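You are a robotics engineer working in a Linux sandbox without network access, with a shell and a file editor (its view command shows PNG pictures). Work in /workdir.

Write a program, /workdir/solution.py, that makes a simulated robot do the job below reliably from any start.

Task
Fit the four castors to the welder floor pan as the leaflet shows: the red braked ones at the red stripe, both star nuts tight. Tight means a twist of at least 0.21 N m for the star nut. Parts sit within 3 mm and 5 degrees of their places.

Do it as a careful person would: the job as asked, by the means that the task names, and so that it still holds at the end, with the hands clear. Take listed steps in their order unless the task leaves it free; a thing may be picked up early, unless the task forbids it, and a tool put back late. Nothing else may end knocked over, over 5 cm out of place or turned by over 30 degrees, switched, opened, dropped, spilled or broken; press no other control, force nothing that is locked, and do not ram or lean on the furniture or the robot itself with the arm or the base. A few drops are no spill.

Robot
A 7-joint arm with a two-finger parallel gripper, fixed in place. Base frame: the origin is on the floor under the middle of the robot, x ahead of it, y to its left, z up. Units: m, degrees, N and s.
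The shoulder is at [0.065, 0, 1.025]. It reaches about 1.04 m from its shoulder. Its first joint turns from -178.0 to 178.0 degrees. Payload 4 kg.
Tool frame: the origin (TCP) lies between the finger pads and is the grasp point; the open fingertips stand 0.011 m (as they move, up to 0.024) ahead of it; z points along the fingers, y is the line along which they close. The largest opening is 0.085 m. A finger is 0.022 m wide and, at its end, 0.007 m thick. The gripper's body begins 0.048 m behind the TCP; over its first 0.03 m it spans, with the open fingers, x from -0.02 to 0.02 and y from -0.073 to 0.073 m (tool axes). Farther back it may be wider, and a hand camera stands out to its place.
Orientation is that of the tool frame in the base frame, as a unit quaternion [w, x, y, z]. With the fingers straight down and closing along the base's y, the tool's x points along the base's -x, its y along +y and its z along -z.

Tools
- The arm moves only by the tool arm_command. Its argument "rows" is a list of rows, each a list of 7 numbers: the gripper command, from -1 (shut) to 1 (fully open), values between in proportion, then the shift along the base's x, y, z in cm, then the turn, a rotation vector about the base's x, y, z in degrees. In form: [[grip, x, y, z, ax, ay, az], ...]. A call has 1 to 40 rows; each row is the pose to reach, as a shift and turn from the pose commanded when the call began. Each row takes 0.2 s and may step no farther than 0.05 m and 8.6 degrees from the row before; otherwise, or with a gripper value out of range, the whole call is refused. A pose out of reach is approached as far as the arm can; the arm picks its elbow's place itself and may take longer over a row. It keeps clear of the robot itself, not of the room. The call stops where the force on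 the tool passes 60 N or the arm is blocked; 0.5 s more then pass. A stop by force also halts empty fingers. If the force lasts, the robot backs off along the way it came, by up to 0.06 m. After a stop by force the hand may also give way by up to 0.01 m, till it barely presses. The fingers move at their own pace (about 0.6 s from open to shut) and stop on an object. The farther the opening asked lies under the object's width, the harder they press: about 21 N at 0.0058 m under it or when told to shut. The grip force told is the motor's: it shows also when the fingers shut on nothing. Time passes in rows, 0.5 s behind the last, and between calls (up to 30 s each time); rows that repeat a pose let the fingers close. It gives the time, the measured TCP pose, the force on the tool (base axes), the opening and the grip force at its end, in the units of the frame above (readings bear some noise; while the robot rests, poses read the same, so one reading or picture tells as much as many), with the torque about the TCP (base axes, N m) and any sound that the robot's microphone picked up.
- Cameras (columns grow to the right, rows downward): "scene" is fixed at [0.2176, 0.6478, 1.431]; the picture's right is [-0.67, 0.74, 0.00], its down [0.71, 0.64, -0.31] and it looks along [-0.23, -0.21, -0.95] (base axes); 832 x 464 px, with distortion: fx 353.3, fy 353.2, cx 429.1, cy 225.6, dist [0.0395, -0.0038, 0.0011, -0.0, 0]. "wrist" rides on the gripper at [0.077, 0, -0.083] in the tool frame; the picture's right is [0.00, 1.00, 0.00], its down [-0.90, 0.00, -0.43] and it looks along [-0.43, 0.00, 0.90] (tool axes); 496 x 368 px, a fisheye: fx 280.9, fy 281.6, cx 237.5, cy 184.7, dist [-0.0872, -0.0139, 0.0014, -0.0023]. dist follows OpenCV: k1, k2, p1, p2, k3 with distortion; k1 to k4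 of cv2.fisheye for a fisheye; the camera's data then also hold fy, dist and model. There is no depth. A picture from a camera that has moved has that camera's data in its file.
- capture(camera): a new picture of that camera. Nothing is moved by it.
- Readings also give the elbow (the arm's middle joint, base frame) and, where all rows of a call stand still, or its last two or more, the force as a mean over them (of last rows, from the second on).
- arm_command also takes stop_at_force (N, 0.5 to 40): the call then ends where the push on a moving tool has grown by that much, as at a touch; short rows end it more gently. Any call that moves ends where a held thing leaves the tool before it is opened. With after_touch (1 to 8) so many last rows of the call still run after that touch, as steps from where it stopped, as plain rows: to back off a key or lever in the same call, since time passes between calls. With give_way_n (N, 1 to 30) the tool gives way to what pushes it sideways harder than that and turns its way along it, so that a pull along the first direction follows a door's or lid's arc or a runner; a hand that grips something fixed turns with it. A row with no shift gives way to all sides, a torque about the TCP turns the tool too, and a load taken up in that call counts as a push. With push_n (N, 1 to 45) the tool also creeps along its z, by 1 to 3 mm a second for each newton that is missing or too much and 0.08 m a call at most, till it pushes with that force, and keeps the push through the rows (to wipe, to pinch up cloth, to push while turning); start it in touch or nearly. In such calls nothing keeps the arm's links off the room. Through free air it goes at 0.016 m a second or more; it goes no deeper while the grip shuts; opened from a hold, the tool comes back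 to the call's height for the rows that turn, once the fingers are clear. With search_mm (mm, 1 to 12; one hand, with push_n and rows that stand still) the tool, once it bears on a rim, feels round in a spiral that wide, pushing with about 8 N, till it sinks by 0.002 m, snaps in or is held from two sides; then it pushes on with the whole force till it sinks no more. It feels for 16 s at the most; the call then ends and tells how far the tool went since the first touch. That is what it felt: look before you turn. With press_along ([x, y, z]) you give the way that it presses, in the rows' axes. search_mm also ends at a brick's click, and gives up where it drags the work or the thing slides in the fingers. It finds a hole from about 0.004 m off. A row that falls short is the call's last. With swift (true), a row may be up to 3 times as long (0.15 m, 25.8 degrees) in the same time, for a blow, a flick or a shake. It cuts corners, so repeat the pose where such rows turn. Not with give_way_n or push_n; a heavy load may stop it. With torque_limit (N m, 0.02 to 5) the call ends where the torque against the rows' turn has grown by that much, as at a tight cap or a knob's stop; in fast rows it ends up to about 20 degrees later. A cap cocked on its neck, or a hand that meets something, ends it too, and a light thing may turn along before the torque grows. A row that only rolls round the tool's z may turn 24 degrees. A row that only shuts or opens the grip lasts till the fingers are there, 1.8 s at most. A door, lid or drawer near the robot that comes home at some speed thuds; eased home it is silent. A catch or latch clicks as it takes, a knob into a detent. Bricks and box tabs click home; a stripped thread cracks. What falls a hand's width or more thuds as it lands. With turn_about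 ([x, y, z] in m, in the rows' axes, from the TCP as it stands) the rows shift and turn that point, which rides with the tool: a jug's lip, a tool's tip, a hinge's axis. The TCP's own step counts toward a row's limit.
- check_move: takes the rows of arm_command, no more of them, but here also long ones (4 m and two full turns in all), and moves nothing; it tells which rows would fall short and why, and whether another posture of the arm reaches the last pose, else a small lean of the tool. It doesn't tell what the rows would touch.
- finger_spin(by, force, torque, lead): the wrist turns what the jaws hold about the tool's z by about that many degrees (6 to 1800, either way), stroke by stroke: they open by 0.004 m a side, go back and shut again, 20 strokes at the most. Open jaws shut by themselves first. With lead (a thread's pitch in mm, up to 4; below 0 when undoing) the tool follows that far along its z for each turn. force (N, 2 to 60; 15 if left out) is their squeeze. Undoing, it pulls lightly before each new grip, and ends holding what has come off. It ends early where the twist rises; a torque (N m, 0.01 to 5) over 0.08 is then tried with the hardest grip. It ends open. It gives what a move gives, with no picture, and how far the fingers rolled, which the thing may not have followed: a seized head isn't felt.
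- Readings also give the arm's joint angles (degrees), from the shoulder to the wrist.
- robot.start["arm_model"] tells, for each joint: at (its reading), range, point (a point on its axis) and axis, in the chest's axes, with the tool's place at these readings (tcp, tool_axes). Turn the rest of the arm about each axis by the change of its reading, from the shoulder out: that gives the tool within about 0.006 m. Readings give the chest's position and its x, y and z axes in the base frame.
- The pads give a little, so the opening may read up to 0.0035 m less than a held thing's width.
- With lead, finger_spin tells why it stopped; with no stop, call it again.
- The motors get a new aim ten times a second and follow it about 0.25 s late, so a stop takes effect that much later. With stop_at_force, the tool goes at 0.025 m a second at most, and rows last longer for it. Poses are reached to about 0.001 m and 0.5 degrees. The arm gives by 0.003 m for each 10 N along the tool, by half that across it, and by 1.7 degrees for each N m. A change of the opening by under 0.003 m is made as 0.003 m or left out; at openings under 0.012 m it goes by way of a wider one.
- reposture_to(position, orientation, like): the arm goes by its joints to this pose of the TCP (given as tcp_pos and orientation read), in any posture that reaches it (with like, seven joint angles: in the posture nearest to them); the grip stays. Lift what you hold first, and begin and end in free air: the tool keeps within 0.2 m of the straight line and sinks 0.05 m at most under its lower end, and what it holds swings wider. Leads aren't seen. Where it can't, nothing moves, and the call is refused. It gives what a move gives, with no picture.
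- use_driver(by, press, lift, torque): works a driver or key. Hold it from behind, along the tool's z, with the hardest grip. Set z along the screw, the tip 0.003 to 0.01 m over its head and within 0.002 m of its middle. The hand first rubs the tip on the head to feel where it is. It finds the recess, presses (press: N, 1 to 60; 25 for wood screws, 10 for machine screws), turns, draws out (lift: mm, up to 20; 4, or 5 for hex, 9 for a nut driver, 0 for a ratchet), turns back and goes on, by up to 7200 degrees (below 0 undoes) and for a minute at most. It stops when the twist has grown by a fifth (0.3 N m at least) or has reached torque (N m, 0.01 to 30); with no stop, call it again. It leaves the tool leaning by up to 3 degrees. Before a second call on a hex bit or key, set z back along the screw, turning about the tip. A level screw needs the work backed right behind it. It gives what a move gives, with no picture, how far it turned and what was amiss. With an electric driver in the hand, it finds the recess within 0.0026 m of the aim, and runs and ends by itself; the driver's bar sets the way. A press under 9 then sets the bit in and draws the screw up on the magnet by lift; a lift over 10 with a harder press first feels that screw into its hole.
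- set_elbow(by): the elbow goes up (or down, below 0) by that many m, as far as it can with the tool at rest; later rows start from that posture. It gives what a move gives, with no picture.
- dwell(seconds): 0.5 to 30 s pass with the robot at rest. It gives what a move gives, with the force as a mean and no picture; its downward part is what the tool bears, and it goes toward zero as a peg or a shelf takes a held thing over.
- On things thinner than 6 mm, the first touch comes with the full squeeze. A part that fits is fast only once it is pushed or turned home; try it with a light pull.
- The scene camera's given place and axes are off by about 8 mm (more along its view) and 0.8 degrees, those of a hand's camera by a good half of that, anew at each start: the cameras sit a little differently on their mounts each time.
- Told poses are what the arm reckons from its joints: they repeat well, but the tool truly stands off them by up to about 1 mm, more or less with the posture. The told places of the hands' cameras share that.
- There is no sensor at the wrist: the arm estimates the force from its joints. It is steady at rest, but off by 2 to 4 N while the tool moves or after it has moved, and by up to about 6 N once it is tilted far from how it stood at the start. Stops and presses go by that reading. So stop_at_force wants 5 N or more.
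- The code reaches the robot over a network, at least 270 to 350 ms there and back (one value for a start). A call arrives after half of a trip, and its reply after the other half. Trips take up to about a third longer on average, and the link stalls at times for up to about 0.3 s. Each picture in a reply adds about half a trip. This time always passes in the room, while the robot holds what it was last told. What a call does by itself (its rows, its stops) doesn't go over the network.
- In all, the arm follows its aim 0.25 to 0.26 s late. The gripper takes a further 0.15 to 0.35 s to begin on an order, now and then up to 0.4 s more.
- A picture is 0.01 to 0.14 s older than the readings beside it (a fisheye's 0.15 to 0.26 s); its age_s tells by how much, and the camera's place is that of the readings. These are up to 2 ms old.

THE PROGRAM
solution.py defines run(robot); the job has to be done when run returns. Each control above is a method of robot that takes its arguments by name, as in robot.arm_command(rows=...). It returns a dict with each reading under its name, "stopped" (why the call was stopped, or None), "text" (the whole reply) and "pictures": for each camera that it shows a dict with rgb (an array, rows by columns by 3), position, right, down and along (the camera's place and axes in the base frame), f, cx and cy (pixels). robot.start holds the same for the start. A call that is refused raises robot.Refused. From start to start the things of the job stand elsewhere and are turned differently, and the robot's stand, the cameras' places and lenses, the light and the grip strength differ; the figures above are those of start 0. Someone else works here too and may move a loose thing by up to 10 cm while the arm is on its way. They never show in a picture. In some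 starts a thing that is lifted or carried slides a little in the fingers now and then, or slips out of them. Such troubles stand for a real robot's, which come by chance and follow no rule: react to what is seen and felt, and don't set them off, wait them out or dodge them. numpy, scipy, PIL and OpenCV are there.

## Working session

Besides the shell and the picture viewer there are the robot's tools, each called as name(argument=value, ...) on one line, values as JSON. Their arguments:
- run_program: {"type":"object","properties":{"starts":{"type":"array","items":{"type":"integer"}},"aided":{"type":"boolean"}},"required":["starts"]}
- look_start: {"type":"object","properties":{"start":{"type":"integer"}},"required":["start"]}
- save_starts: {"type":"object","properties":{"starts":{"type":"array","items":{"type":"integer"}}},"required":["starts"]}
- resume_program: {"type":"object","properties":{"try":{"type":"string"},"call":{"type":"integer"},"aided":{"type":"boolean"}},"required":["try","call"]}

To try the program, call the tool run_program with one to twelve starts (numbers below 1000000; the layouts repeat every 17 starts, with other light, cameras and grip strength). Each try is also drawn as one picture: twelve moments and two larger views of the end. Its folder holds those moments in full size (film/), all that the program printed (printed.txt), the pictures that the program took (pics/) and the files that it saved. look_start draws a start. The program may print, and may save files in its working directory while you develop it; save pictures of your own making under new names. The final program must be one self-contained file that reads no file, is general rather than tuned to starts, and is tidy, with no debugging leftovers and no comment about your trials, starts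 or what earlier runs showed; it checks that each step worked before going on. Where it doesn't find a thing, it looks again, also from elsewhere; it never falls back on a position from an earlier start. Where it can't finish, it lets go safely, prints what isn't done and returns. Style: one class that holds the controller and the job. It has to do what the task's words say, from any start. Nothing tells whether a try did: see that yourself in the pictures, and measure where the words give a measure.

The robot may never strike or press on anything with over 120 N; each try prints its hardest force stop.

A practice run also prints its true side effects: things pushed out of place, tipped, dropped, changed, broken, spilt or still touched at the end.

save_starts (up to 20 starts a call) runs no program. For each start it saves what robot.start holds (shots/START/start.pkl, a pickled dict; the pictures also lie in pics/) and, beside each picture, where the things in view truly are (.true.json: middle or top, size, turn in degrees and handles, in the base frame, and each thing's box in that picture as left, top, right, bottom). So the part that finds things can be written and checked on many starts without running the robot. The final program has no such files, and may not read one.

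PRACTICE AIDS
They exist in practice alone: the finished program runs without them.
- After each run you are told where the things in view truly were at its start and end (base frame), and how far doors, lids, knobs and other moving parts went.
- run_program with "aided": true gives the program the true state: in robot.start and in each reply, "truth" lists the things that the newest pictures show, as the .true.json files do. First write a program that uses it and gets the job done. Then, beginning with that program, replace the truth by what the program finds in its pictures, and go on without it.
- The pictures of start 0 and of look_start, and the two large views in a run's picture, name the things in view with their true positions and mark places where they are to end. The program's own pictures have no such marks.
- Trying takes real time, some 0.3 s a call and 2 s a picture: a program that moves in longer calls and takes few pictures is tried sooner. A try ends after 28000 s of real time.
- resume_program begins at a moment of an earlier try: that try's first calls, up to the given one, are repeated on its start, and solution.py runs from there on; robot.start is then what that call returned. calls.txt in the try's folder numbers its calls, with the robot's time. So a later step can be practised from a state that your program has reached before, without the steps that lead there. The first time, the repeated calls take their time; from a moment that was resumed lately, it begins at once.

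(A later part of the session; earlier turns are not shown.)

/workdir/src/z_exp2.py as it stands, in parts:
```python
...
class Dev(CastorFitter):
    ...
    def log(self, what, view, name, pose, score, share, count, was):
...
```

```bash
cd /workdir; cat > tmp/sb.sh <<'EOF'
# context before each distinct setback
for d in "$@"; do echo "== $d"; awk -v N=${N:-2} '{l[NR]=$0} /^SETBACK|^CRASH/{k=$3 $4 $5 $6 $7; if(c[k]++<'${M:-2}'){for(i=NR-N;i<=NR;i++) print l[i]}}' /workdir/runs/$d/log.txt | cut -c1-${W:-118}; done
EOF
M=1 sh tmp/sb.sh 028_start60 028_start62 028_start64 028_start66 028_start68 028_start71
```

```text
== 028_start60
  23 t253 pan pan sc 0.566 sh 0.92 n 76 d [-1.9 -0.6  0.2] 0.4 err [ 1.4 -0.2  2.3]
  24 t253 sits plain  sc 0.335 sh 0.20 n 30 d [-0.7 -0.6  0. ] -0.0 err [ 1.8 -0.2  2.3]
SETBACK 253 the plain castor does not sit in its place
plain castor cost 0.0 lean 0 twists 53 -17 
  32 t527 measure plain  sc 0.668 sh 0.28 n 44 d [0.7 0.7 0. ] 24.0 err [0.7 1.7 2.3]
SETBACK 527 the plain castor is not where it was
== 028_start62
plain castor cost 0.6 lean 10 twists -22 58 
  17 t218 measure plain  sc 0.583 sh 0.43 n 65 d [-1.5 -0.1 -0. ] 1.4 err [-1.5 -0.1  0.7]
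SETBACK 218 the plain castor is not where it was
righting: cost 11.4 width 0.02 leans -40 -40
  stop: 1739 stopped in row 7: the held thing left the tool; the commanded pose is now the measured one
SETBACK 1739 the arm did not get through (stopped in row 7: the held thing left the tool; the commanded pose is now th
== 028_start64
plain castor cost 0.4 lean 5 twists -71 -10 
  39 t440 measure plain  sc 0.541 sh 0.45 n 68 d [ 0.1  1.2 -0. ] 0.2 err [-0.9  1.2  0.4]
SETBACK 440 the plain castor is not where it was
  57 t712 pan pan sc 0.784 sh 0.84 n 221 d [ 0.2  0.2 -0.1] -0.0 err [ 0.3  0.7 -0.1]
  58 t712 sits clamp  sc 0.634 sh 0.49 n 84 d [ 0.3 -0.1  0. ] -0.3 err [-0.8  1.2 -0.6]
SETBACK 712 no clamp bar was found
  74 t871 pan pan sc 0.770 sh 0.77 n 209 d [-0.3  0.2 -0.1] 0.1 err [ 0.   0.5 -0.2]
  75 t871 sits washer sc 0.655 sh 0.61 n 54 d [-0.9 -0.   0. ] -0.0 err [-0.3  1.1 -0.2]
SETBACK 871 no washer can be reached
== 028_start66
  37 t385 pan pan sc 0.685 sh 0.89 n 124 d [-2.2  0.1 -0.1] -0.2 err [-0.1 -1.4  0.3]
  38 t385 sits plain  sc 0.320 sh 0.49 n 46 d [ 0.2 -0.5 -0. ] -38.0 err [-0.  -1.5  0.3]
SETBACK 385 the plain castor does not sit in its place
  76 t908 pan pan sc 0.730 sh 0.89 n 232 d [0.2 0.1 0.1] -0.0 err [-0.2 -1.2  0.4]
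  77 t908 sits washer sc 0.565 sh 0.80 n 70 d [0.8 0.  0. ] -0.0 err [-0.3 -1.4  0.4]
SETBACK 908 no washer can be reached
== 028_start68
plain castor cost 0.3 lean 5 twists -58 -6 
  20 t236 measure plain  sc 0.549 sh 0.36 n 53 d [-0.  -0.3 -0. ] 2.8 err [-0.  -1.3  1.5]
SETBACK 236 the plain castor is not where it was
  72 t962 pan pan sc 0.762 sh 0.81 n 143 d [-0.2  0.2  0.1] 0.0 err [-1.  -1.1  2. ]
  73 t962 sits washer sc 0.612 sh 0.64 n 56 d [-0.4  0.3  0. ] -0.0 err [-0.7 -0.7  2. ]
SETBACK 962 no washer can be reached
washer cost 1.8 lean -5 twists 31 -48 
  78 t1127 measure washer sc 0.000 sh 0.14 n 12 d [ 0.8 -0.3 -0. ] -0.0 err [ -9.1 -10.7 -14.3]
SETBACK 1127 the washer is not where it was
== 028_start71

stock 0 [('braked', np.float64(0.73)), ('plain ', np.float64(0.51)), ('clamp ', np.float64(0.73)), ('washer', np.float
SETBACK 30 no braked castor can be reached
INSPECT 2 t106 braked sc 0.99 askew True tilt 119 foot 16 err [-134.7  192.5    6.2] true tilt 0
righting: cost 0.1 width 0.02 leans 0 0
SETBACK 131 the arm did not get through (None)
```

```bash
cd /workdir; ls; wc -l src/*.py solution.py; cat build.sh; cat tmp/lg.sh tmp/sb.sh; ls runs | tail -20
```

```text
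base.py
build.sh
lib.py
pics
runs
shots
solution.py
src
start0
tmp
   642 src/a_head.py
   301 src/b_ctrl.py
   658 src/c_job.py
    72 src/z_dev.py
   120 src/z_exp.py
   123 src/z_exp2.py
  1673 solution.py
  3589 total
cd /workdir && (cat src/a_head.py src/b_ctrl.py src/c_job.py src/${1:-z_dev}.py) > solution.py && python -c "import solution"
for d in "$@"; do echo "== $d"; grep -v "^  [0-9]\|^felt\|^stock\| down: \| cost .* twists \|^SETBACK [0-9]* dropped" /workdir/runs/$d/log.txt | cut -c1-${W:-130}; done
# context before each distinct setback
for d in "$@"; do echo "== $d"; awk -v N=${N:-2} '{l[NR]=$0} /^SETBACK|^CRASH/{k=$3 $4 $5 $6 $7; if(c[k]++<'${M:-2}'){for(i=NR-N;i<=NR;i++) print l[i]}}' /workdir/runs/$d/log.txt | cut -c1-${W:-118}; done
027_start43
027_start46
027_start47
027_start48
027_start50
027_start52
027_start57
028_start60
028_start61
028_start62
028_start63
028_start64
028_start65
028_start66
028_start67
028_start68
028_start69
028_start70
028_start71
029_start50
```

```bash
cd /workdir; cat src/a_head.py
```

```text
"""Fits four castors to the welder floor pan, in the order of the leaflet.

Braked castors (at the red stripe), plain castors, clamp bars, washers, star nuts.
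Things are found by matching solid models to colour maps and measured by fitting their
edges in the wrist camera, whose mount is first calibrated on the pan's markings.
Lengths are in m (shapes of parts in mm), angles in degrees, poses are 4 x 4 matrices.
"""
import itertools
from types import SimpleNamespace

import cv2
import numpy as np
from scipy import ndimage
from scipy.optimize import least_squares
from scipy.spatial.transform import Rotation

MM = 0.001
UP = np.array([0.0, 0.0, 1.0])

SHOULDER = np.array([0.065, 0.0, 1.025])
HAND_LENGTH = 0.3095                    # wrist centre to TCP
UPPER_ARM, FOREARM = 0.421, 0.314
WRIST_RANGE = (0.265, 0.722)            # usable distance of the wrist from the shoulder
MOST_LEAN = 45                          # of the hand
LEAST_BEND = 10                         # of the wrist, which may flip over when it is straight
CAMERA_IN_TOOL = np.array([0.077, 0.0, -0.083])
CAMERA_AXES = Rotation.from_euler("zy", [90, -25.5], degrees=True).as_matrix().T
FULL_OPENING = 0.085
BENCH_GUESS = 0.73                      # replaced by the measured height
CELL = 0.005                            # of the bench map, which spans the arm's reach
MAP_HALF = 1.1

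PAN_TOP, STUD_TOP = 0.020, 0.053        # above the pan's foot
STUD_X, SEAT_Y = 0.090, 0.066           # the stripe is at the pan's -x end
PLATE, BOSS, WASHER, NUT = 0.0025, 0.017, 0.002, 0.013
REST_TOP, REST_SPAN = 0.015, 0.029
PIN = 0.006
MOST_TILT = 120                         # of a fallen part
PITCH, THREAD = 0.00125, 0.0075         # of the studs; a nut runs down by the thread's length

TONES = ("shade", "warmth", "blueness")
CASTORS = ("braked castor", "plain castor")
ORDER = CASTORS + ("clamp bar", "washer", "star nut")
FORK, WHEEL, TREAD, PLATE_SIDE = 0.030, 0.020, 0.0497, 0.050    # widths by which a castor may be held
WIDTHS = {"clamp bar": 0.026, "washer": 0.024, "star nut": 0.0275}
PLAY = 0.016                            # extra opening with which the fingers pass a part
NUT_PLAY = 0.012                        # the same between two strokes on a nut
HOVER = 0.055                           # height over a grasp from which the part is measured
TURN_STEP = 7.5                         # the most that the hand turns in a row
SWEEP = 45                              # of a stroke on a nut; longer ones drag the pan along
TIGHT = 0.21                            # N m
BAR_DRAG = 2.0                          # tightening drags a bar round by about this much
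RUN_DOWN, MOST_STROKES = 46, 86         # strokes on a nut before it can be tight, and in all
CRUISE = 0.10                           # a height over the bench that clears all the parts
CLEARANCE = 0.025                       # between a carried part and what it passes over
MOST_STEPS, MOST_SETBACKS = 70, 14


# ---------------------------------------------------------------- geometry

def frame(position=(0, 0, 0), yaw=0.0, pitch=0.0, roll=0.0):
    pose = np.eye(4)
    pose[:3, :3] = Rotation.from_euler("ZYX", [yaw, pitch, roll], degrees=True).as_matrix()
    pose[:3, 3] = position
    return pose


def tool_frame(position, heading, lean=0.0):
    """Fingers down, camera behind the heading; lean tips the wrist towards the heading."""
    return frame(position, heading, 180.0 + lean)


def shifted(pose, by):
    return frame(by) @ pose


def place(pose, points):
    return points @ pose[:3, :3].T + pose[:3, 3]


def yaw_of(pose):
    return np.degrees(np.arctan2(-pose[0, 1], pose[1, 1]))


def lean_of(tool):
    return np.degrees(np.arctan2(tool[2, 0], -tool[2, 2]))


def tilt_of(pose):
    return np.degrees(np.arccos(np.clip(pose[2, 2], -1, 1)))


def wrap(angle, period=360.0):
    return (angle + period / 2) % period - period / 2


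def direction(angle):
    return np.array([np.cos(np.radians(angle)), np.sin(np.radians(angle)), 0.0])


def azimuth(position):
    return np.degrees(np.arctan2(position[1] - SHOULDER[1], position[0] - SHOULDER[0]))


def radius(position):
    return np.hypot(position[0] - SHOULDER[0], position[1] - SHOULDER[1])


def apart(one, other):
    return np.linalg.norm(one[:2, 3] - other[:2, 3])


def ramp(value, zero, one):
    return np.clip((value - zero) / (one - zero), 0, 1)


def fingertip(opening):
    """How far the fingertips stand ahead of the TCP."""
    return 0.057 * np.sqrt(1 - (opening / 0.114 - 0.103) ** 2) - 0.0327


# ---------------------------------------------------------------- shapes (given in mm)

def box(xs, ys, zs):
    return np.array(list(itertools.product(xs, ys, zs)), float) * MM


def lattice(xs, ys, zs, step=8):
    return box(*(np.linspace(a, b, int(np.ceil((b - a) / step)) + 1) for a, b in (xs, ys, zs)))


def drum(size, zs, x=0, y=0):
    turn = np.radians(np.arange(0, 360, 18))
    return np.array([(x + size * np.cos(a), y + size * np.sin(a), z) for a in turn for z in zs]) * MM


def axle_drum(size, ys):
    return drum(size, ys, 14, 41)[:, [0, 2, 1]]


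def rim(size, zs, x=0, y=0, inward=False, count=32):
    """Edge samples round a circle: x, y, outward normal, lower and upper height."""
    turn = np.arange(count) * 2 * np.pi / count
    sign = -1 if inward else 1
    return np.array([((x + size * np.cos(a)) * MM, (y + size * np.sin(a)) * MM,
                      sign * np.cos(a), sign * np.sin(a), zs[0] * MM, zs[1] * MM) for a in turn])


def border(xs, ys, zs, step, corner):
    """Edge samples along a rectangle, without its corners."""
    def along(a, b):
        count = max(1, int((b - a - 2 * corner) / step))
        return a + corner + (np.arange(count) + 0.5) * (b - a - 2 * corner) / count
    rows = [(x, y, 0, n) for y, n in zip(ys, (-1, 1)) for x in along(*xs)]
    rows += [(x, y, n, 0) for x, n in zip(xs, (-1, 1)) for y in along(*ys)]
    return np.array([(x * MM, y * MM, nx, ny, zs[0] * MM, zs[1] * MM) for x, y, nx, ny in rows])


def castor_model(body, tyre, pedal):
    """x runs along the trail, from the middle of the plate's underside."""
    corners = list(itertools.product((-20, 20), repeat=2))
    plate = np.vstack([drum(5, (0, PLATE / MM), x, y) for x, y in corners])
    base = [(body, plate), (body, drum(18, (3, 11)))] + [(body, box((20, 48), (-9.5, 9.5), (10, 13)))] * pedal
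    legs = [np.vstack([box((-12, 14), ys, (11,)), axle_drum(7, ys)]) for ys in ((-14, -11), (11, 14))]
    pieces = base + [("any", leg) for leg in legs]
    pieces += [(tyre, np.vstack([axle_drum(23.5, (-10, 10)), axle_drum(25, (-4, 4))]))]
    for side, leg in zip((-1, 1), legs):
        pieces += [("any", axle_drum(15, (10 * side,)), (0, side, 0)), ("any", leg, (0, side, 0))]
    pieces += [(*piece, -UP) for piece in base]
    edges = [border((-25, 25), (-25, 25), (0, PLATE / MM), 1.2, 5)]
    edges += [rim(3, (0, PLATE / MM), x, y, inward=True, count=14) for x, y in corners]
    edges += [rim(5, (0, PLATE / MM), x, y, count=24)[[k + 2, k + 3, k + 4]]
              for (x, y), k in zip(corners, (12, 6, 18, 0))]
    return SimpleNamespace(pieces=pieces, edges=np.vstack(edges), key=tyre, heart=(0.014, 0, 0.041), key_z=0.048,
                           blob=0.018, period=360, height=0.066, screens=slice(1, None),
                           rests=[(0, 0), (69, 0), (-108, 0), (0, 98), (0, -98)])


def all_models():
    """Each model has coloured convex pieces in the order of drawing, edge samples, a key colour (in a blob of
    a certain size, at key_z), a heart, the period of its turn, the pieces that may screen its edges, and the
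    pitch and roll of the ways in which it may come to rest."""
    stripe, slot_x = ((-57.95, -34.92), (-95.07, 95.07)), (-9.2, 46.48)
    slots = [(slot_x, (13.34 * k - 0.94, 13.34 * k + 3.62)) for k in range(-4, 5)]
    top = (PAN_TOP / MM,) * 2
    pan = SimpleNamespace(
        pieces=[("grey", box((-130, 130), (-100, 100), (0, top[0]))), ("red", box(*stripe, top))]
        + [("any", box(slot_x, (-55, 58), top))]
        + [("any", drum(4, (top[0], STUD_TOP / MM), x)) for x in (-STUD_X / MM, STUD_X / MM)],
        edges=np.vstack([border((-130, 130), (-100, 100), (0, top[0]), 6, 3), border(*stripe, top, 4, 2)]
                        + [border(*slot, top, 7, 2) for slot in slots]),
        key="red", heart=(0, 0, PAN_TOP), key_z=PAN_TOP, blob=0.02, period=360, height=PAN_TOP, screens=slice(3, 5))
    bar = SimpleNamespace(
        pieces=[("yellow", box((-45.5, 45.5), (-11, 11), (0, 4))), ("yellow", drum(13, (0, 17))),
                ("dark", drum(3.6, (17,)))],
        edges=np.vstack([border((-45.5, 45.5), (-11, 11), (0, 4), 1.5, 1), rim(4.3, (17, 17), inward=True),
                         rim(13, (17, 17))]),
        key="yellow", heart=(0, 0, 0.0085), key_z=0.008, blob=0.022, period=180, height=BOSS, screens=slice(1, 2),
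        rests=[(0, 0)])
    rest = SimpleNamespace(
        pieces=[("wood", box((-50, 50), (-22, 22), (0, 5)))]
        + [("wood", box((x - 6, x + 6), (-22, 22), (5, 15))) for x in (-29, 29)]
        + [("any", drum(13, (16,), x)) for x in (-29, 29)],
        edges=border((-50, 50), (-22, 22), (0, 5), 2, 1),
        key="wood", heart=(0, 0, 0.006), key_z=0.006, blob=0.03, period=180, height=REST_TOP, screens=slice(0))
    washer = SimpleNamespace(
        pieces=[("grey", drum(12, (0, 2)))],
        edges=np.vstack([rim(12, (0, 2), count=64), rim(4.4, (0, 2), inward=True, count=24)]),
        key="grey", heart=(0, 0, 0.001), period=0, height=WASHER, screens=slice(0))
    nut = SimpleNamespace(
        pieces=[("dark", drum(13.4, (0, 13))), ("brass", drum(6.3, (13,)), UP), ("any", drum(4.6, (13,)), UP)],
        edges=np.vstack([rim(6.35, (13, 13), count=40), rim(4.1, (13, 13), inward=True, count=24)]),
        key="knob", heart=(0, 0, 0.0065), key_z=0.011, blob=0.022, period=0, height=NUT, screens=slice(0),
        rests=[(0, 0), (0, 90)])
    return {"pan": pan, "braked castor": castor_model("grey", "red", True),
            "plain castor": castor_model("dark", "dark", False), "clamp bar": bar,
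            "washer rest": rest, "washer": washer, "star nut": nut}


MODELS = all_models()


def hand_boxes(opening):
    """The hand as boxes (x, y and z ranges in the tool frame, mm), the finger pads first."""
    half, tip = opening / MM / 2, fingertip(opening) / MM
    boxes = []
    for side in (-1, 1):
        boxes.insert(0, ((-11, 11), sorted((side * half, side * (half + 8))), (tip - 38, tip)))
        boxes.append(((-11, 11), sorted((side * half, side * (half + 15))), (tip - 40, tip - 18)))
        boxes.append(((-19, 19), sorted((side * half, side * (half + 33))), (-75, tip - 36)))
    return boxes + [((-20, 20), (-45, 45), (-78, -48))]


def hand_points(opening):
    upper = [((-58, 40), (-40, 40), (-115, -75)), ((62, 98), (-22, 22), (-105, -75)),
             ((-45, 80), (-45, 45), (-160, -125)), ((-65, 65), (-65, 65), (-370, -220))]
    return np.vstack([lattice(*b) for b in hand_boxes(opening)] + [lattice(*b, step=22) for b in upper])


# ---------------------------------------------------------------- pictures

def project(view, points):
    """Pixel places of points in the base frame."""
    seen = (points - view.position) @ view.axes.T
    x, y, z = seen[..., 0], seen[..., 1], seen[..., 2]
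    k = view.dist
    if view.fisheye:
        r = np.hypot(x, y) + 1e-12
        angle = np.minimum(np.arctan2(r, z), 1.3)
        scale = angle * np.polyval([k[3], k[2], k[1], k[0], 1], angle ** 2) / r
        x, y = x * scale, y * scale
    else:
        x, y = np.clip(x / np.maximum(z, 1e-3), -2.2, 2.2), np.clip(y / np.maximum(z, 1e-3), -2.2, 2.2)
        r2 = x * x + y * y
        scale = np.polyval([k[4], k[1], k[0], 1], r2)
        x, y = (x * scale + 2 * k[2] * x * y + k[3] * (r2 + 2 * x * x),
                y * scale + k[2] * (r2 + 2 * y * y) + 2 * k[3] * x * y)
    return np.stack([view.focal[0] * x + view.centre[0], view.focal[1] * y + view.centre[1]], -1)


def sample(image, pixels, how=cv2.INTER_LINEAR):
    pixels = pixels.astype(np.float32)
    return cv2.remap(image, pixels[..., 0], pixels[..., 1], how)


def remount(view, mount):
    """Sets the camera's place from its told place and the error of its mount."""
    view.position = view.told_position + mount[:3] @ view.told_axes
    view.axes = Rotation.from_rotvec(mount[3:]).as_matrix() @ view.told_axes


def clear_pixels(view):
    """1 where the picture shows the room, 0 at the hand and outside the lens."""
    clear = np.ones(view.rgb.shape[:2], np.uint8)
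    if view.fisheye:
        rows, columns = np.indices(clear.shape)
        clear[np.hypot(columns - view.centre[0], rows - view.centre[1]) > 0.88 * view.focal[0]] = 0
        for ranges in hand_boxes(view.opening):
            pixels = project(view, place(view.tool, lattice(*ranges)))
            cv2.fillConvexPoly(clear, cv2.convexHull(np.rint(pixels).astype(np.int32)), 0)
    return cv2.erode(clear, np.ones((5, 5), np.uint8), borderValue=0).astype(np.float32)


def bench_colour(rgb):
    """Log colour of the green bench, or None if too little of it shows."""
    r, g, b = np.moveaxis(np.log(cv2.blur(rgb, (3, 3)) + 4.0), -1, 0)
    green = (2 * g - r - b > 0.28) & (g - r > 0.15) & (g - b > -0.05) & (g > 3.7)
    return np.array([np.median(c[green]) for c in (r, g, b)]) if green.mean() > 0.02 else None


def colour_maps(rgb, bench):
    """How well each pixel fits each colour (0 to 1), and its tones, with the bench as the reference."""
    logs = np.log(cv2.GaussianBlur(rgb.astype(np.float32), (0, 0), 0.6) + 4) - np.float32(bench + [0.31, 0, 0.13])
    r, g, b = np.moveaxis(logs, -1, 0)
    green = ramp(g - r, 0.12, 0.2) * ramp(g - b, -0.03, 0.04) * ramp(g - b, 0.5, 0.35) * ramp(g, -1.0, -0.7)
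    light = logs.max(-1) - cv2.blur(green * g, (61, 61)) / (cv2.blur(green, (61, 61)) + 0.02)
    dark = ramp(light, -0.3, -0.6) * (1 - green)
    red = ramp(r - g, 0.35, 0.65) * ramp(g - b, 0.7, 0.45)
    yellow = ramp(g - b, 0.45, 0.7) * ramp(r - g, 0.6, 0.4)
    grey = (1 - green) * ramp(light, -0.75, -0.45) * ramp(r - b, 0.25, 0.12)
    wood = ramp(r - b, 0.15, 0.27) * ramp(g - b, 0.6, 0.42) * ramp(r - g, 0.45, 0.3) * ramp(g - b, 0.05, 0.13)
    brass = ramp(r - b, 0.1, 0.35) * ramp(r - g, 0.6, 0.4) * ramp(light, -0.9, -0.6)
    r, g, b = np.moveaxis(np.sqrt((rgb + 4.0) / np.exp(bench)).astype(np.float32), -1, 0)
    dusky = (1 - green) * (1 - red) * (1 - yellow) * ramp(light, -0.05, -0.4)
    return {"green": green, "shiny": 1 - 0.3 * green, "dusky": dusky, "dark": dark * (1 - red), "red": red, "yellow": yellow, "grey": grey,
            "wood": wood, "brass": brass, "knob": np.maximum(dark * (1 - red), brass),
            "shade": (r + g + b) / 3, "warmth": 1.3 * (r - g), "blueness": 1.3 * (b - g)}


def level_grid(middle, z, cells, step):
    """Points of a level square; the first index runs along y, the second along x."""
    x, y = np.meshgrid(*[np.arange(-cells, cells + 1) * step] * 2)
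    return np.stack([middle[0] + x, middle[1] + y, np.full_like(x, z)], -1)
< truncated lines 314-352 >
...and c != "shiny"], 0)
        signed = np.dstack([(2 * m - 1) * clear for m in maps + [1 - own]])
        layers.append((view, signed, clear, sharpness(view, middle)))
    best = (-1.0, poses[0])
    for pose in poses:
        total, seen = 0.0, 0.0
        for view, signed, clear, weight in layers:
            canvas = draw(view, model, pose, middle, cells, step)
            near = cv2.dilate(canvas, halo)
            x, y, wide, high = cv2.boundingRect(near)
            parts = [slots[canvas] == k for k in range(len(colours))] + [(near > 0) & (canvas == 0)]
            template = np.dstack(parts)[y:y + high, x:x + wide].astype(np.float32)
            shares = np.sqrt(template.sum((0, 1)) + 1)
            template /= shares * shares.sum()
            window = np.s_[y:y + high + 2 * slack, x:x + wide + 2 * slack]
            total = total + weight * cv2.matchTemplate(signed[window], template, cv2.TM_CCORR)
            seen = seen + weight * cv2.matchTemplate(clear[window], template.sum(-1), cv2.TM_CCORR)
        scores = total / np.maximum(seen, shown * sum(layer[3] for layer in layers))
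        row, column = np.unravel_index(np.argmax(scores), scores.shape)
        if scores[row, column] > best[0]:
            best = (float(scores[row, column]), shifted(pose, [(column - slack) * step, (row - slack) * step, 0]))
    return best


def heart_of(model, pose):
    return place(pose, np.array(model.heart))


def foot_of(model, pose):
    return np.vstack(solids(model, pose))[:, 2].min()


def turns_of(pose, angles):
    return [frame(pose[:3, 3], angle) @ shifted(pose, -pose[:3, 3]) for angle in angles]


def best_views(views, point, count):
    """The views that show the point best."""
    patch = level_grid(point, point[2], 2, 0.012)
    worth = [sample(v.clear, project(v, patch)).mean() ** 3 * sharpness(v, point) for v in views]
    order = np.argsort(worth)[::-1][:count]
    return [views[k] for k in order if worth[k] > 0.15 * max(worth)]


def recognise(views, model, pose, span):
    """Matches a model of unknown turn near a place: coarsely, then finely."""
    step = 0.005 if model is MODELS["pan"] else model.blob / 9 if model.period else 0.001
    _, pose = match(views, model, turns_of(pose, np.arange(0, model.period or 1, 10)), span, step)
    return match(views, model, turns_of(pose, np.arange(-8, 9, 2) if model.period else [0]), 3 * step, step / 2)


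def identify(views, model, spot, floors):
    """Matches a part that may lie anyhow near a spot: first its ways to rest, then any height and tilt."""
    laxer = {"grey": "shiny", "dark": "dusky"}
    pieces = [(laxer.get(colour, colour), *rest) for colour, *rest in model.pieces]
    model = SimpleNamespace(**{**vars(model), "pieces": pieces, "key": laxer.get(model.key, model.key)})
    tries = []
    for floor, (pitch, roll) in itertools.product(floors, model.rests):
        pose = frame(spot, 0, pitch, roll) @ frame(np.negative(model.heart))
        pose = shifted(pose, (floor - foot_of(model, pose)) * UP)
        yaws = range(0, 360, 15) if model.period or roll else [0]
        poses = [frame(spot, yaw) @ shifted(pose, -spot) for yaw in yaws]
        tries.append(match(views, model, poses, 0.042, model.blob / 10, 0.7))
    tries.sort(key=lambda entry: -entry[0])
    return max((refine(views, model, pose, min(floors)) for _, pose in tries[:3]), key=lambda entry: entry[0])


def refine(views, model, pose, floor):
    """Climbs to the best match above the floor by ever smaller changes of height and turn."""
    for size in (1, 1, 1, 1, 0.5, 0.5, 0.5, 0.25, 0.25):
        heart = heart_of(model, pose)
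        steps = np.vstack([np.zeros(4), np.eye(4), -np.eye(4)]) * size * (0.004, 8, 8, 8)
        poses = [frame(heart + rise * UP, *turn) @ shifted(pose, -heart) for rise, *turn in steps]
        poses = [shifted(other, max(0, floor - 0.002 - foot_of(model, other)) * UP) for other in poses
                 if tilt_of(other) < MOST_TILT]
        score, pose = match(views, model, poses, 0.004, model.blob / 22, 0.7)
    return score, pose


def edge_points(view, model, pose):
    """The model's edge samples as the view shows them, in the model's frame.

    Of a wall that faces the camera, the upper or the lower edge may show: both are listed, as twins."""
    x, y, nx, ny, low, high = model.edges.T
    eye = place(np.linalg.inv(pose), view.position)
    low = np.where(nx * (eye[0] - x) + ny * (eye[1] - y) > 0, low, high)
    upper, lower, walls = np.c_[x, y, high], np.c_[x, y, low], np.flatnonzero(low < high)
    numbers = np.r_[np.arange(len(x)), walls]
    return np.vstack([upper, lower[walls]]), np.vstack([lower, upper[walls]]), numbers


def find_edges(view, model, pose, span):
    """For each edge sample, the nearest strong colour step across it, within span pixels."""
    points, twins, numbers = edge_points(view, model, pose)
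    normals = np.c_[model.edges[numbers, 2:4], 0 * numbers]
    pixels = project(view, place(pose, points))
    along = project(view, place(pose, points + 1e-4 * np.cross(UP, normals))) - pixels
    along /= np.linalg.norm(along, axis=1, keepdims=True)
    across = np.c_[-along[:, 1], along[:, 0]]
    offsets = np.arange(-span - 1.25, span + 1.3, 0.25)
    line = pixels[:, None] + across[:, None] * offsets[None, :, None]
    profile = sum(sample(view.tones, line + k * along[:, None], cv2.INTER_CUBIC) for k in (-0.8, 0, 0.8)) / 3
    steps = np.linalg.norm(profile[:, 6:] - profile[:, :-6], axis=-1)
    offsets = offsets[3:-3]
    peak = np.argmax((steps * np.exp(-0.5 * (offsets / (1.2 * span)) ** 2))[:, 2:-2], 1) + 2
    before, at, after = (steps[np.arange(len(peak)), peak + k] for k in (-2, 0, 2))
    bend = np.minimum(before - 2 * at + after, -1e-6)
    offset = offsets[peak] + 0.5 * np.clip(0.5 * (before - after) / bend, -1, 1)
    shown = sample(view.clear, line).min(1) > 0.5
    for screen in solids(model, pose)[model.screens]:
        higher = screen[:, 2].max() - pose[2, 3] > points[:, 2] + 0.002
        for probe in (points + 0.0012 * normals, points + 0.0002 * normals):
            shown &= ~higher | (sample(cover(view, [screen]), project(view, place(pose, probe))[None])[0] < 0.5)
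    good = shown & (at > 0.06) & (at >= before) & (at >= after)
    return SimpleNamespace(view=view, points=np.stack([points[good], twins[good]]), across=across[good],
                           pixels=(pixels + across * offset[:, None])[good], weights=ramp(at[good], 0.0, 0.25),
                           numbers=numbers[good], shown=len(set(numbers[shown])))


def edge_errors(found, pose):
    own, twin = ((project(found.view, place(pose, found.points)) - found.pixels) * found.across).sum(-1)
    return np.where(np.abs(own) < np.abs(twin), own, twin) * found.weights


def cover(view, pieces):
    """1 where the view shows any of the given point sets' hulls."""
    canvas = np.zeros(view.rgb.shape[:2], np.uint8)
    for points in pieces:
        cv2.fillConvexPoly(canvas, cv2.convexHull(np.rint(project(view, points)).astype(np.int32)), 1)
    return canvas.astype(np.float32)


def solids(model, pose):
    return [place(pose, piece[1]) for piece in model.pieces]


def without(view, pieces):
    """The view with these solids blanked out."""
    return SimpleNamespace(**{**vars(view), "clear": view.clear * outside(view, pieces)})


def bleached(view, pieces, level):
    """The view with every colour's share set to a level where these solids are."""
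    free = outside(view, pieces)
    maps = {colour: level + free * (share - level) for colour, share in view.maps.items()}
    return SimpleNamespace(**{**vars(view), "maps": maps})


def outside(view, pieces):
    return 1 - cv2.dilate(cover(view, pieces), np.ones((5, 5), np.uint8))


def nudged(pose, change):
    """The pose moved (m) and turned (radians) in its own axes."""
    step = frame(change[:3])
    step[:3, :3] = Rotation.from_rotvec(change[3:]).as_matrix()
    return pose @ step


def fit(views, model, pose, spread, spans=(4, 2.5, 1.5, 1.2)):
    """Fits a model's edges; spread is the doubt about x, y, z (mm) and the three turns (degrees).

    Gives the pose, the share of the edge samples in view that agree with it, and their number."""
    spread = np.r_[np.multiply(spread[:3], MM), np.radians(spread[3:])]
    change = np.zeros(6)
    for span in spans:
        now = nudged(pose, change * spread)
        found = [find_edges(view, model, now, span) for view in views]

        def errors(values):
            tried = nudged(pose, values * spread)
            pixels = np.concatenate([edge_errors(f, tried) for f in found]) / (0.3 * span)
            return np.r_[0.5 * np.sign(pixels) * np.sqrt(np.log1p(pixels ** 2)), values]
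        change = least_squares(errors, change, diff_step=None, x_scale=1.0, max_nfev=25).x
    pose = nudged(pose, change * spread)
    agreeing = sum(len(set(f.numbers[np.abs(edge_errors(f, pose)) < 0.7 * f.weights])) for f in found)
    return pose, agreeing / max(1, sum(f.shown for f in found)), agreeing


def fit_level(view, model, pose, doubt, turn):
    """Fits a part that lies level at a known height, trying ever more turned starts; doubt is in mm, turn in degrees."""
    spread, tries = (doubt, doubt, 0.02, 0.02, 0.02, turn if model.period else 0.02), []
    for start in turns_of(pose, sorted(range(-42, 43, 6), key=abs) if model.period else [0]):
        tries.append(fit([view], model, start, spread, (2.5, 1.5, 1.2)))
        if max(share for _, share, _ in tries) > (0.65 if len(tries) < 5 else 0.45):
            break
    return max(tries, key=lambda entry: entry[2] * (1.2 if entry is tries[0] else 1))


def make_view(picture, opening, mount, bench):
    """A picture with its camera's data, its colour maps and the tool pose that goes with it."""
    u, _, v = np.linalg.svd(np.array([picture["right"], picture["down"], picture["along"]], float))
    view = SimpleNamespace(
        rgb=picture["rgb"], tool=frame(picture["position"]), opening=opening, told_axes=u @ v,
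        told_position=np.array(picture["position"], float), fisheye=picture.get("model") == "fisheye",
        focal=(picture["f"], picture.get("fy", picture["f"])), centre=(picture["cx"], picture["cy"]),
        dist=np.array(picture.get("dist", np.zeros(5)), float))
    view.tool[:3, :3] = view.told_axes.T @ CAMERA_AXES
    view.tool = view.tool @ frame(-CAMERA_IN_TOOL)
    remount(view, mount)
    view.clear = clear_pixels(view)
    view.maps = colour_maps(view.rgb, bench)
    view.tones = np.dstack([view.maps[tone] for tone in TONES])
    return view


def bench_grid(z):
    return level_grid(SHOULDER, z, round(MAP_HALF / CELL), CELL)


def cells_of(points):
    """Columns and rows of points in the bench map."""
    return np.rint((points[..., :2] - SHOULDER[:2] + MAP_HALF) / CELL).clip(0, 2 * MAP_HALF / CELL).astype(np.int32)


def at_cells(chart, points):
    cells = cells_of(points)
    return chart[cells[..., 1], cells[..., 0]]


def grown(chart, by):
    size = 2 * round(by / CELL) + 1
    return cv2.dilate(chart, cv2.getStructuringElement(cv2.MORPH_ELLIPSE, (size, size)))


def relief(pieces):
    """A bench map of the heights of the solids' tops; 0 where there is none."""
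    chart = np.zeros((2 * round(MAP_HALF / CELL) + 1,) * 2, np.float32)
    for points in sorted((p for p in pieces if np.ptp(p[:, 2]) > 1e-6), key=lambda p: p[:, 2].max()):
        cv2.fillConvexPoly(chart, cv2.convexHull(cells_of(points)), float(points[:, 2].max()))
    return chart


def bench_colours(views, z):
    """Maps of where some view shows the bench's green, and of where it is bare: green or its yellow line."""
    pixels = [project(view, bench_grid(z)) for view in views]
    green, yellow = (np.max([sample(v.maps[c] * v.clear, p) for v, p in zip(views, pixels)], 0) > 0.6
                     for c in ("green", "yellow"))
    green = ndimage.binary_opening(green, iterations=2)
    return green, ndimage.binary_opening(ndimage.binary_closing(green | yellow), iterations=2)


def bench_plan(green, z):
    """Maps of the bench's top and of what lies past its ends, and the way across it."""
    grid = bench_grid(z)
    labels = ndimage.label(ndimage.binary_dilation(green, iterations=4))[0] * green
    spots = grid[labels == np.argmax(np.bincount(labels[green]))] - SHOULDER

    def near_edge(angle):
        counts, depths = np.histogram(spots @ direction(angle), np.arange(0.05, 0.6, 0.002))
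        steps = ndimage.gaussian_filter1d(counts.astype(float), 2.5, order=1)
        return steps.max(), depths[steps.argmax()], angle
    _, depth, angle = max(map(near_edge, np.arange(0.25, 360, 0.5)))
    across, along = direction(angle), direction(angle + 90)
    lengthwise, (first, last) = (grid - SHOULDER) @ along, np.percentile(spots @ along, [0.5, 99.5])
    ends = (lengthwise < first - 0.005) | (lengthwise > last + 0.005)
    return SimpleNamespace(top=~ends & ((grid - SHOULDER) @ across > depth - 0.005), ends=ends, across=across)


def mosaic(views, colour, grid):
    """A colour's map on a grid of points, each view weighted by its sharpness."""
    total, seen = 0.0, 1e-6
    for view in views:
        pixels = project(view, grid)
        weight = sample(view.clear, pixels) * sharpness(view, grid) ** 2
        total, seen = total + weight * sample(view.maps[colour], pixels), seen + weight
    return (total / seen).astype(np.float32)


def rings(views, middle, span):
    """Places round a middle and level with it where a washer seems to lie, each with its score, the best first."""
    grid = level_grid(middle, middle[2] + WASHER, round(span / MM) + 15, MM)
    tones = np.dstack([mosaic(views, colour, grid) for colour in TONES])
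    grey, scores = mosaic(views, "grey", grid), 0
    for angle in range(0, 360, 15):
        offsets = [np.rint(size * direction(angle)[:2]).astype(int) for size in (2, 7, 10, 14)]
        steps = np.linalg.norm(np.diff([np.roll(tones, offset, (0, 1)) for offset in offsets], axis=0), axis=-1)
        scores += ramp(np.minimum(steps[0], steps[2]) - steps[1], -0.02, 0.06) * np.roll(grey, offsets[1], (0, 1)) / 24
    scores = cv2.GaussianBlur(scores, (0, 0), 1.5)
    peaks = (scores == ndimage.maximum_filter(scores, 21)) & (scores > 0.2) & (np.abs(grid - middle).max(-1) <= span)
    return sorted(zip(scores[peaks], map(frame, grid[peaks] - WASHER * UP)), key=lambda entry: -entry[0])


def candidates(views, model, z, where, count, doubt=0.0):
    """Places where the model's key colour is densest, less the doubt about each."""
    grid, size = bench_grid(z + model.key_z), model.blob / CELL
    share = mosaic(views, model.key, grid)
    dense = cv2.GaussianBlur(share, (0, 0), 0.4 * size) - 0.8 * cv2.GaussianBlur(share, (0, 0), 2.0 * size)
    peaks = (dense == ndimage.maximum_filter(dense, 7)) & (dense > 0.15) & where
    order = np.argsort((doubt - dense)[peaks])[:count]
    return [frame(point - model.key_z * UP) for point in grid[peaks][order]]
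```

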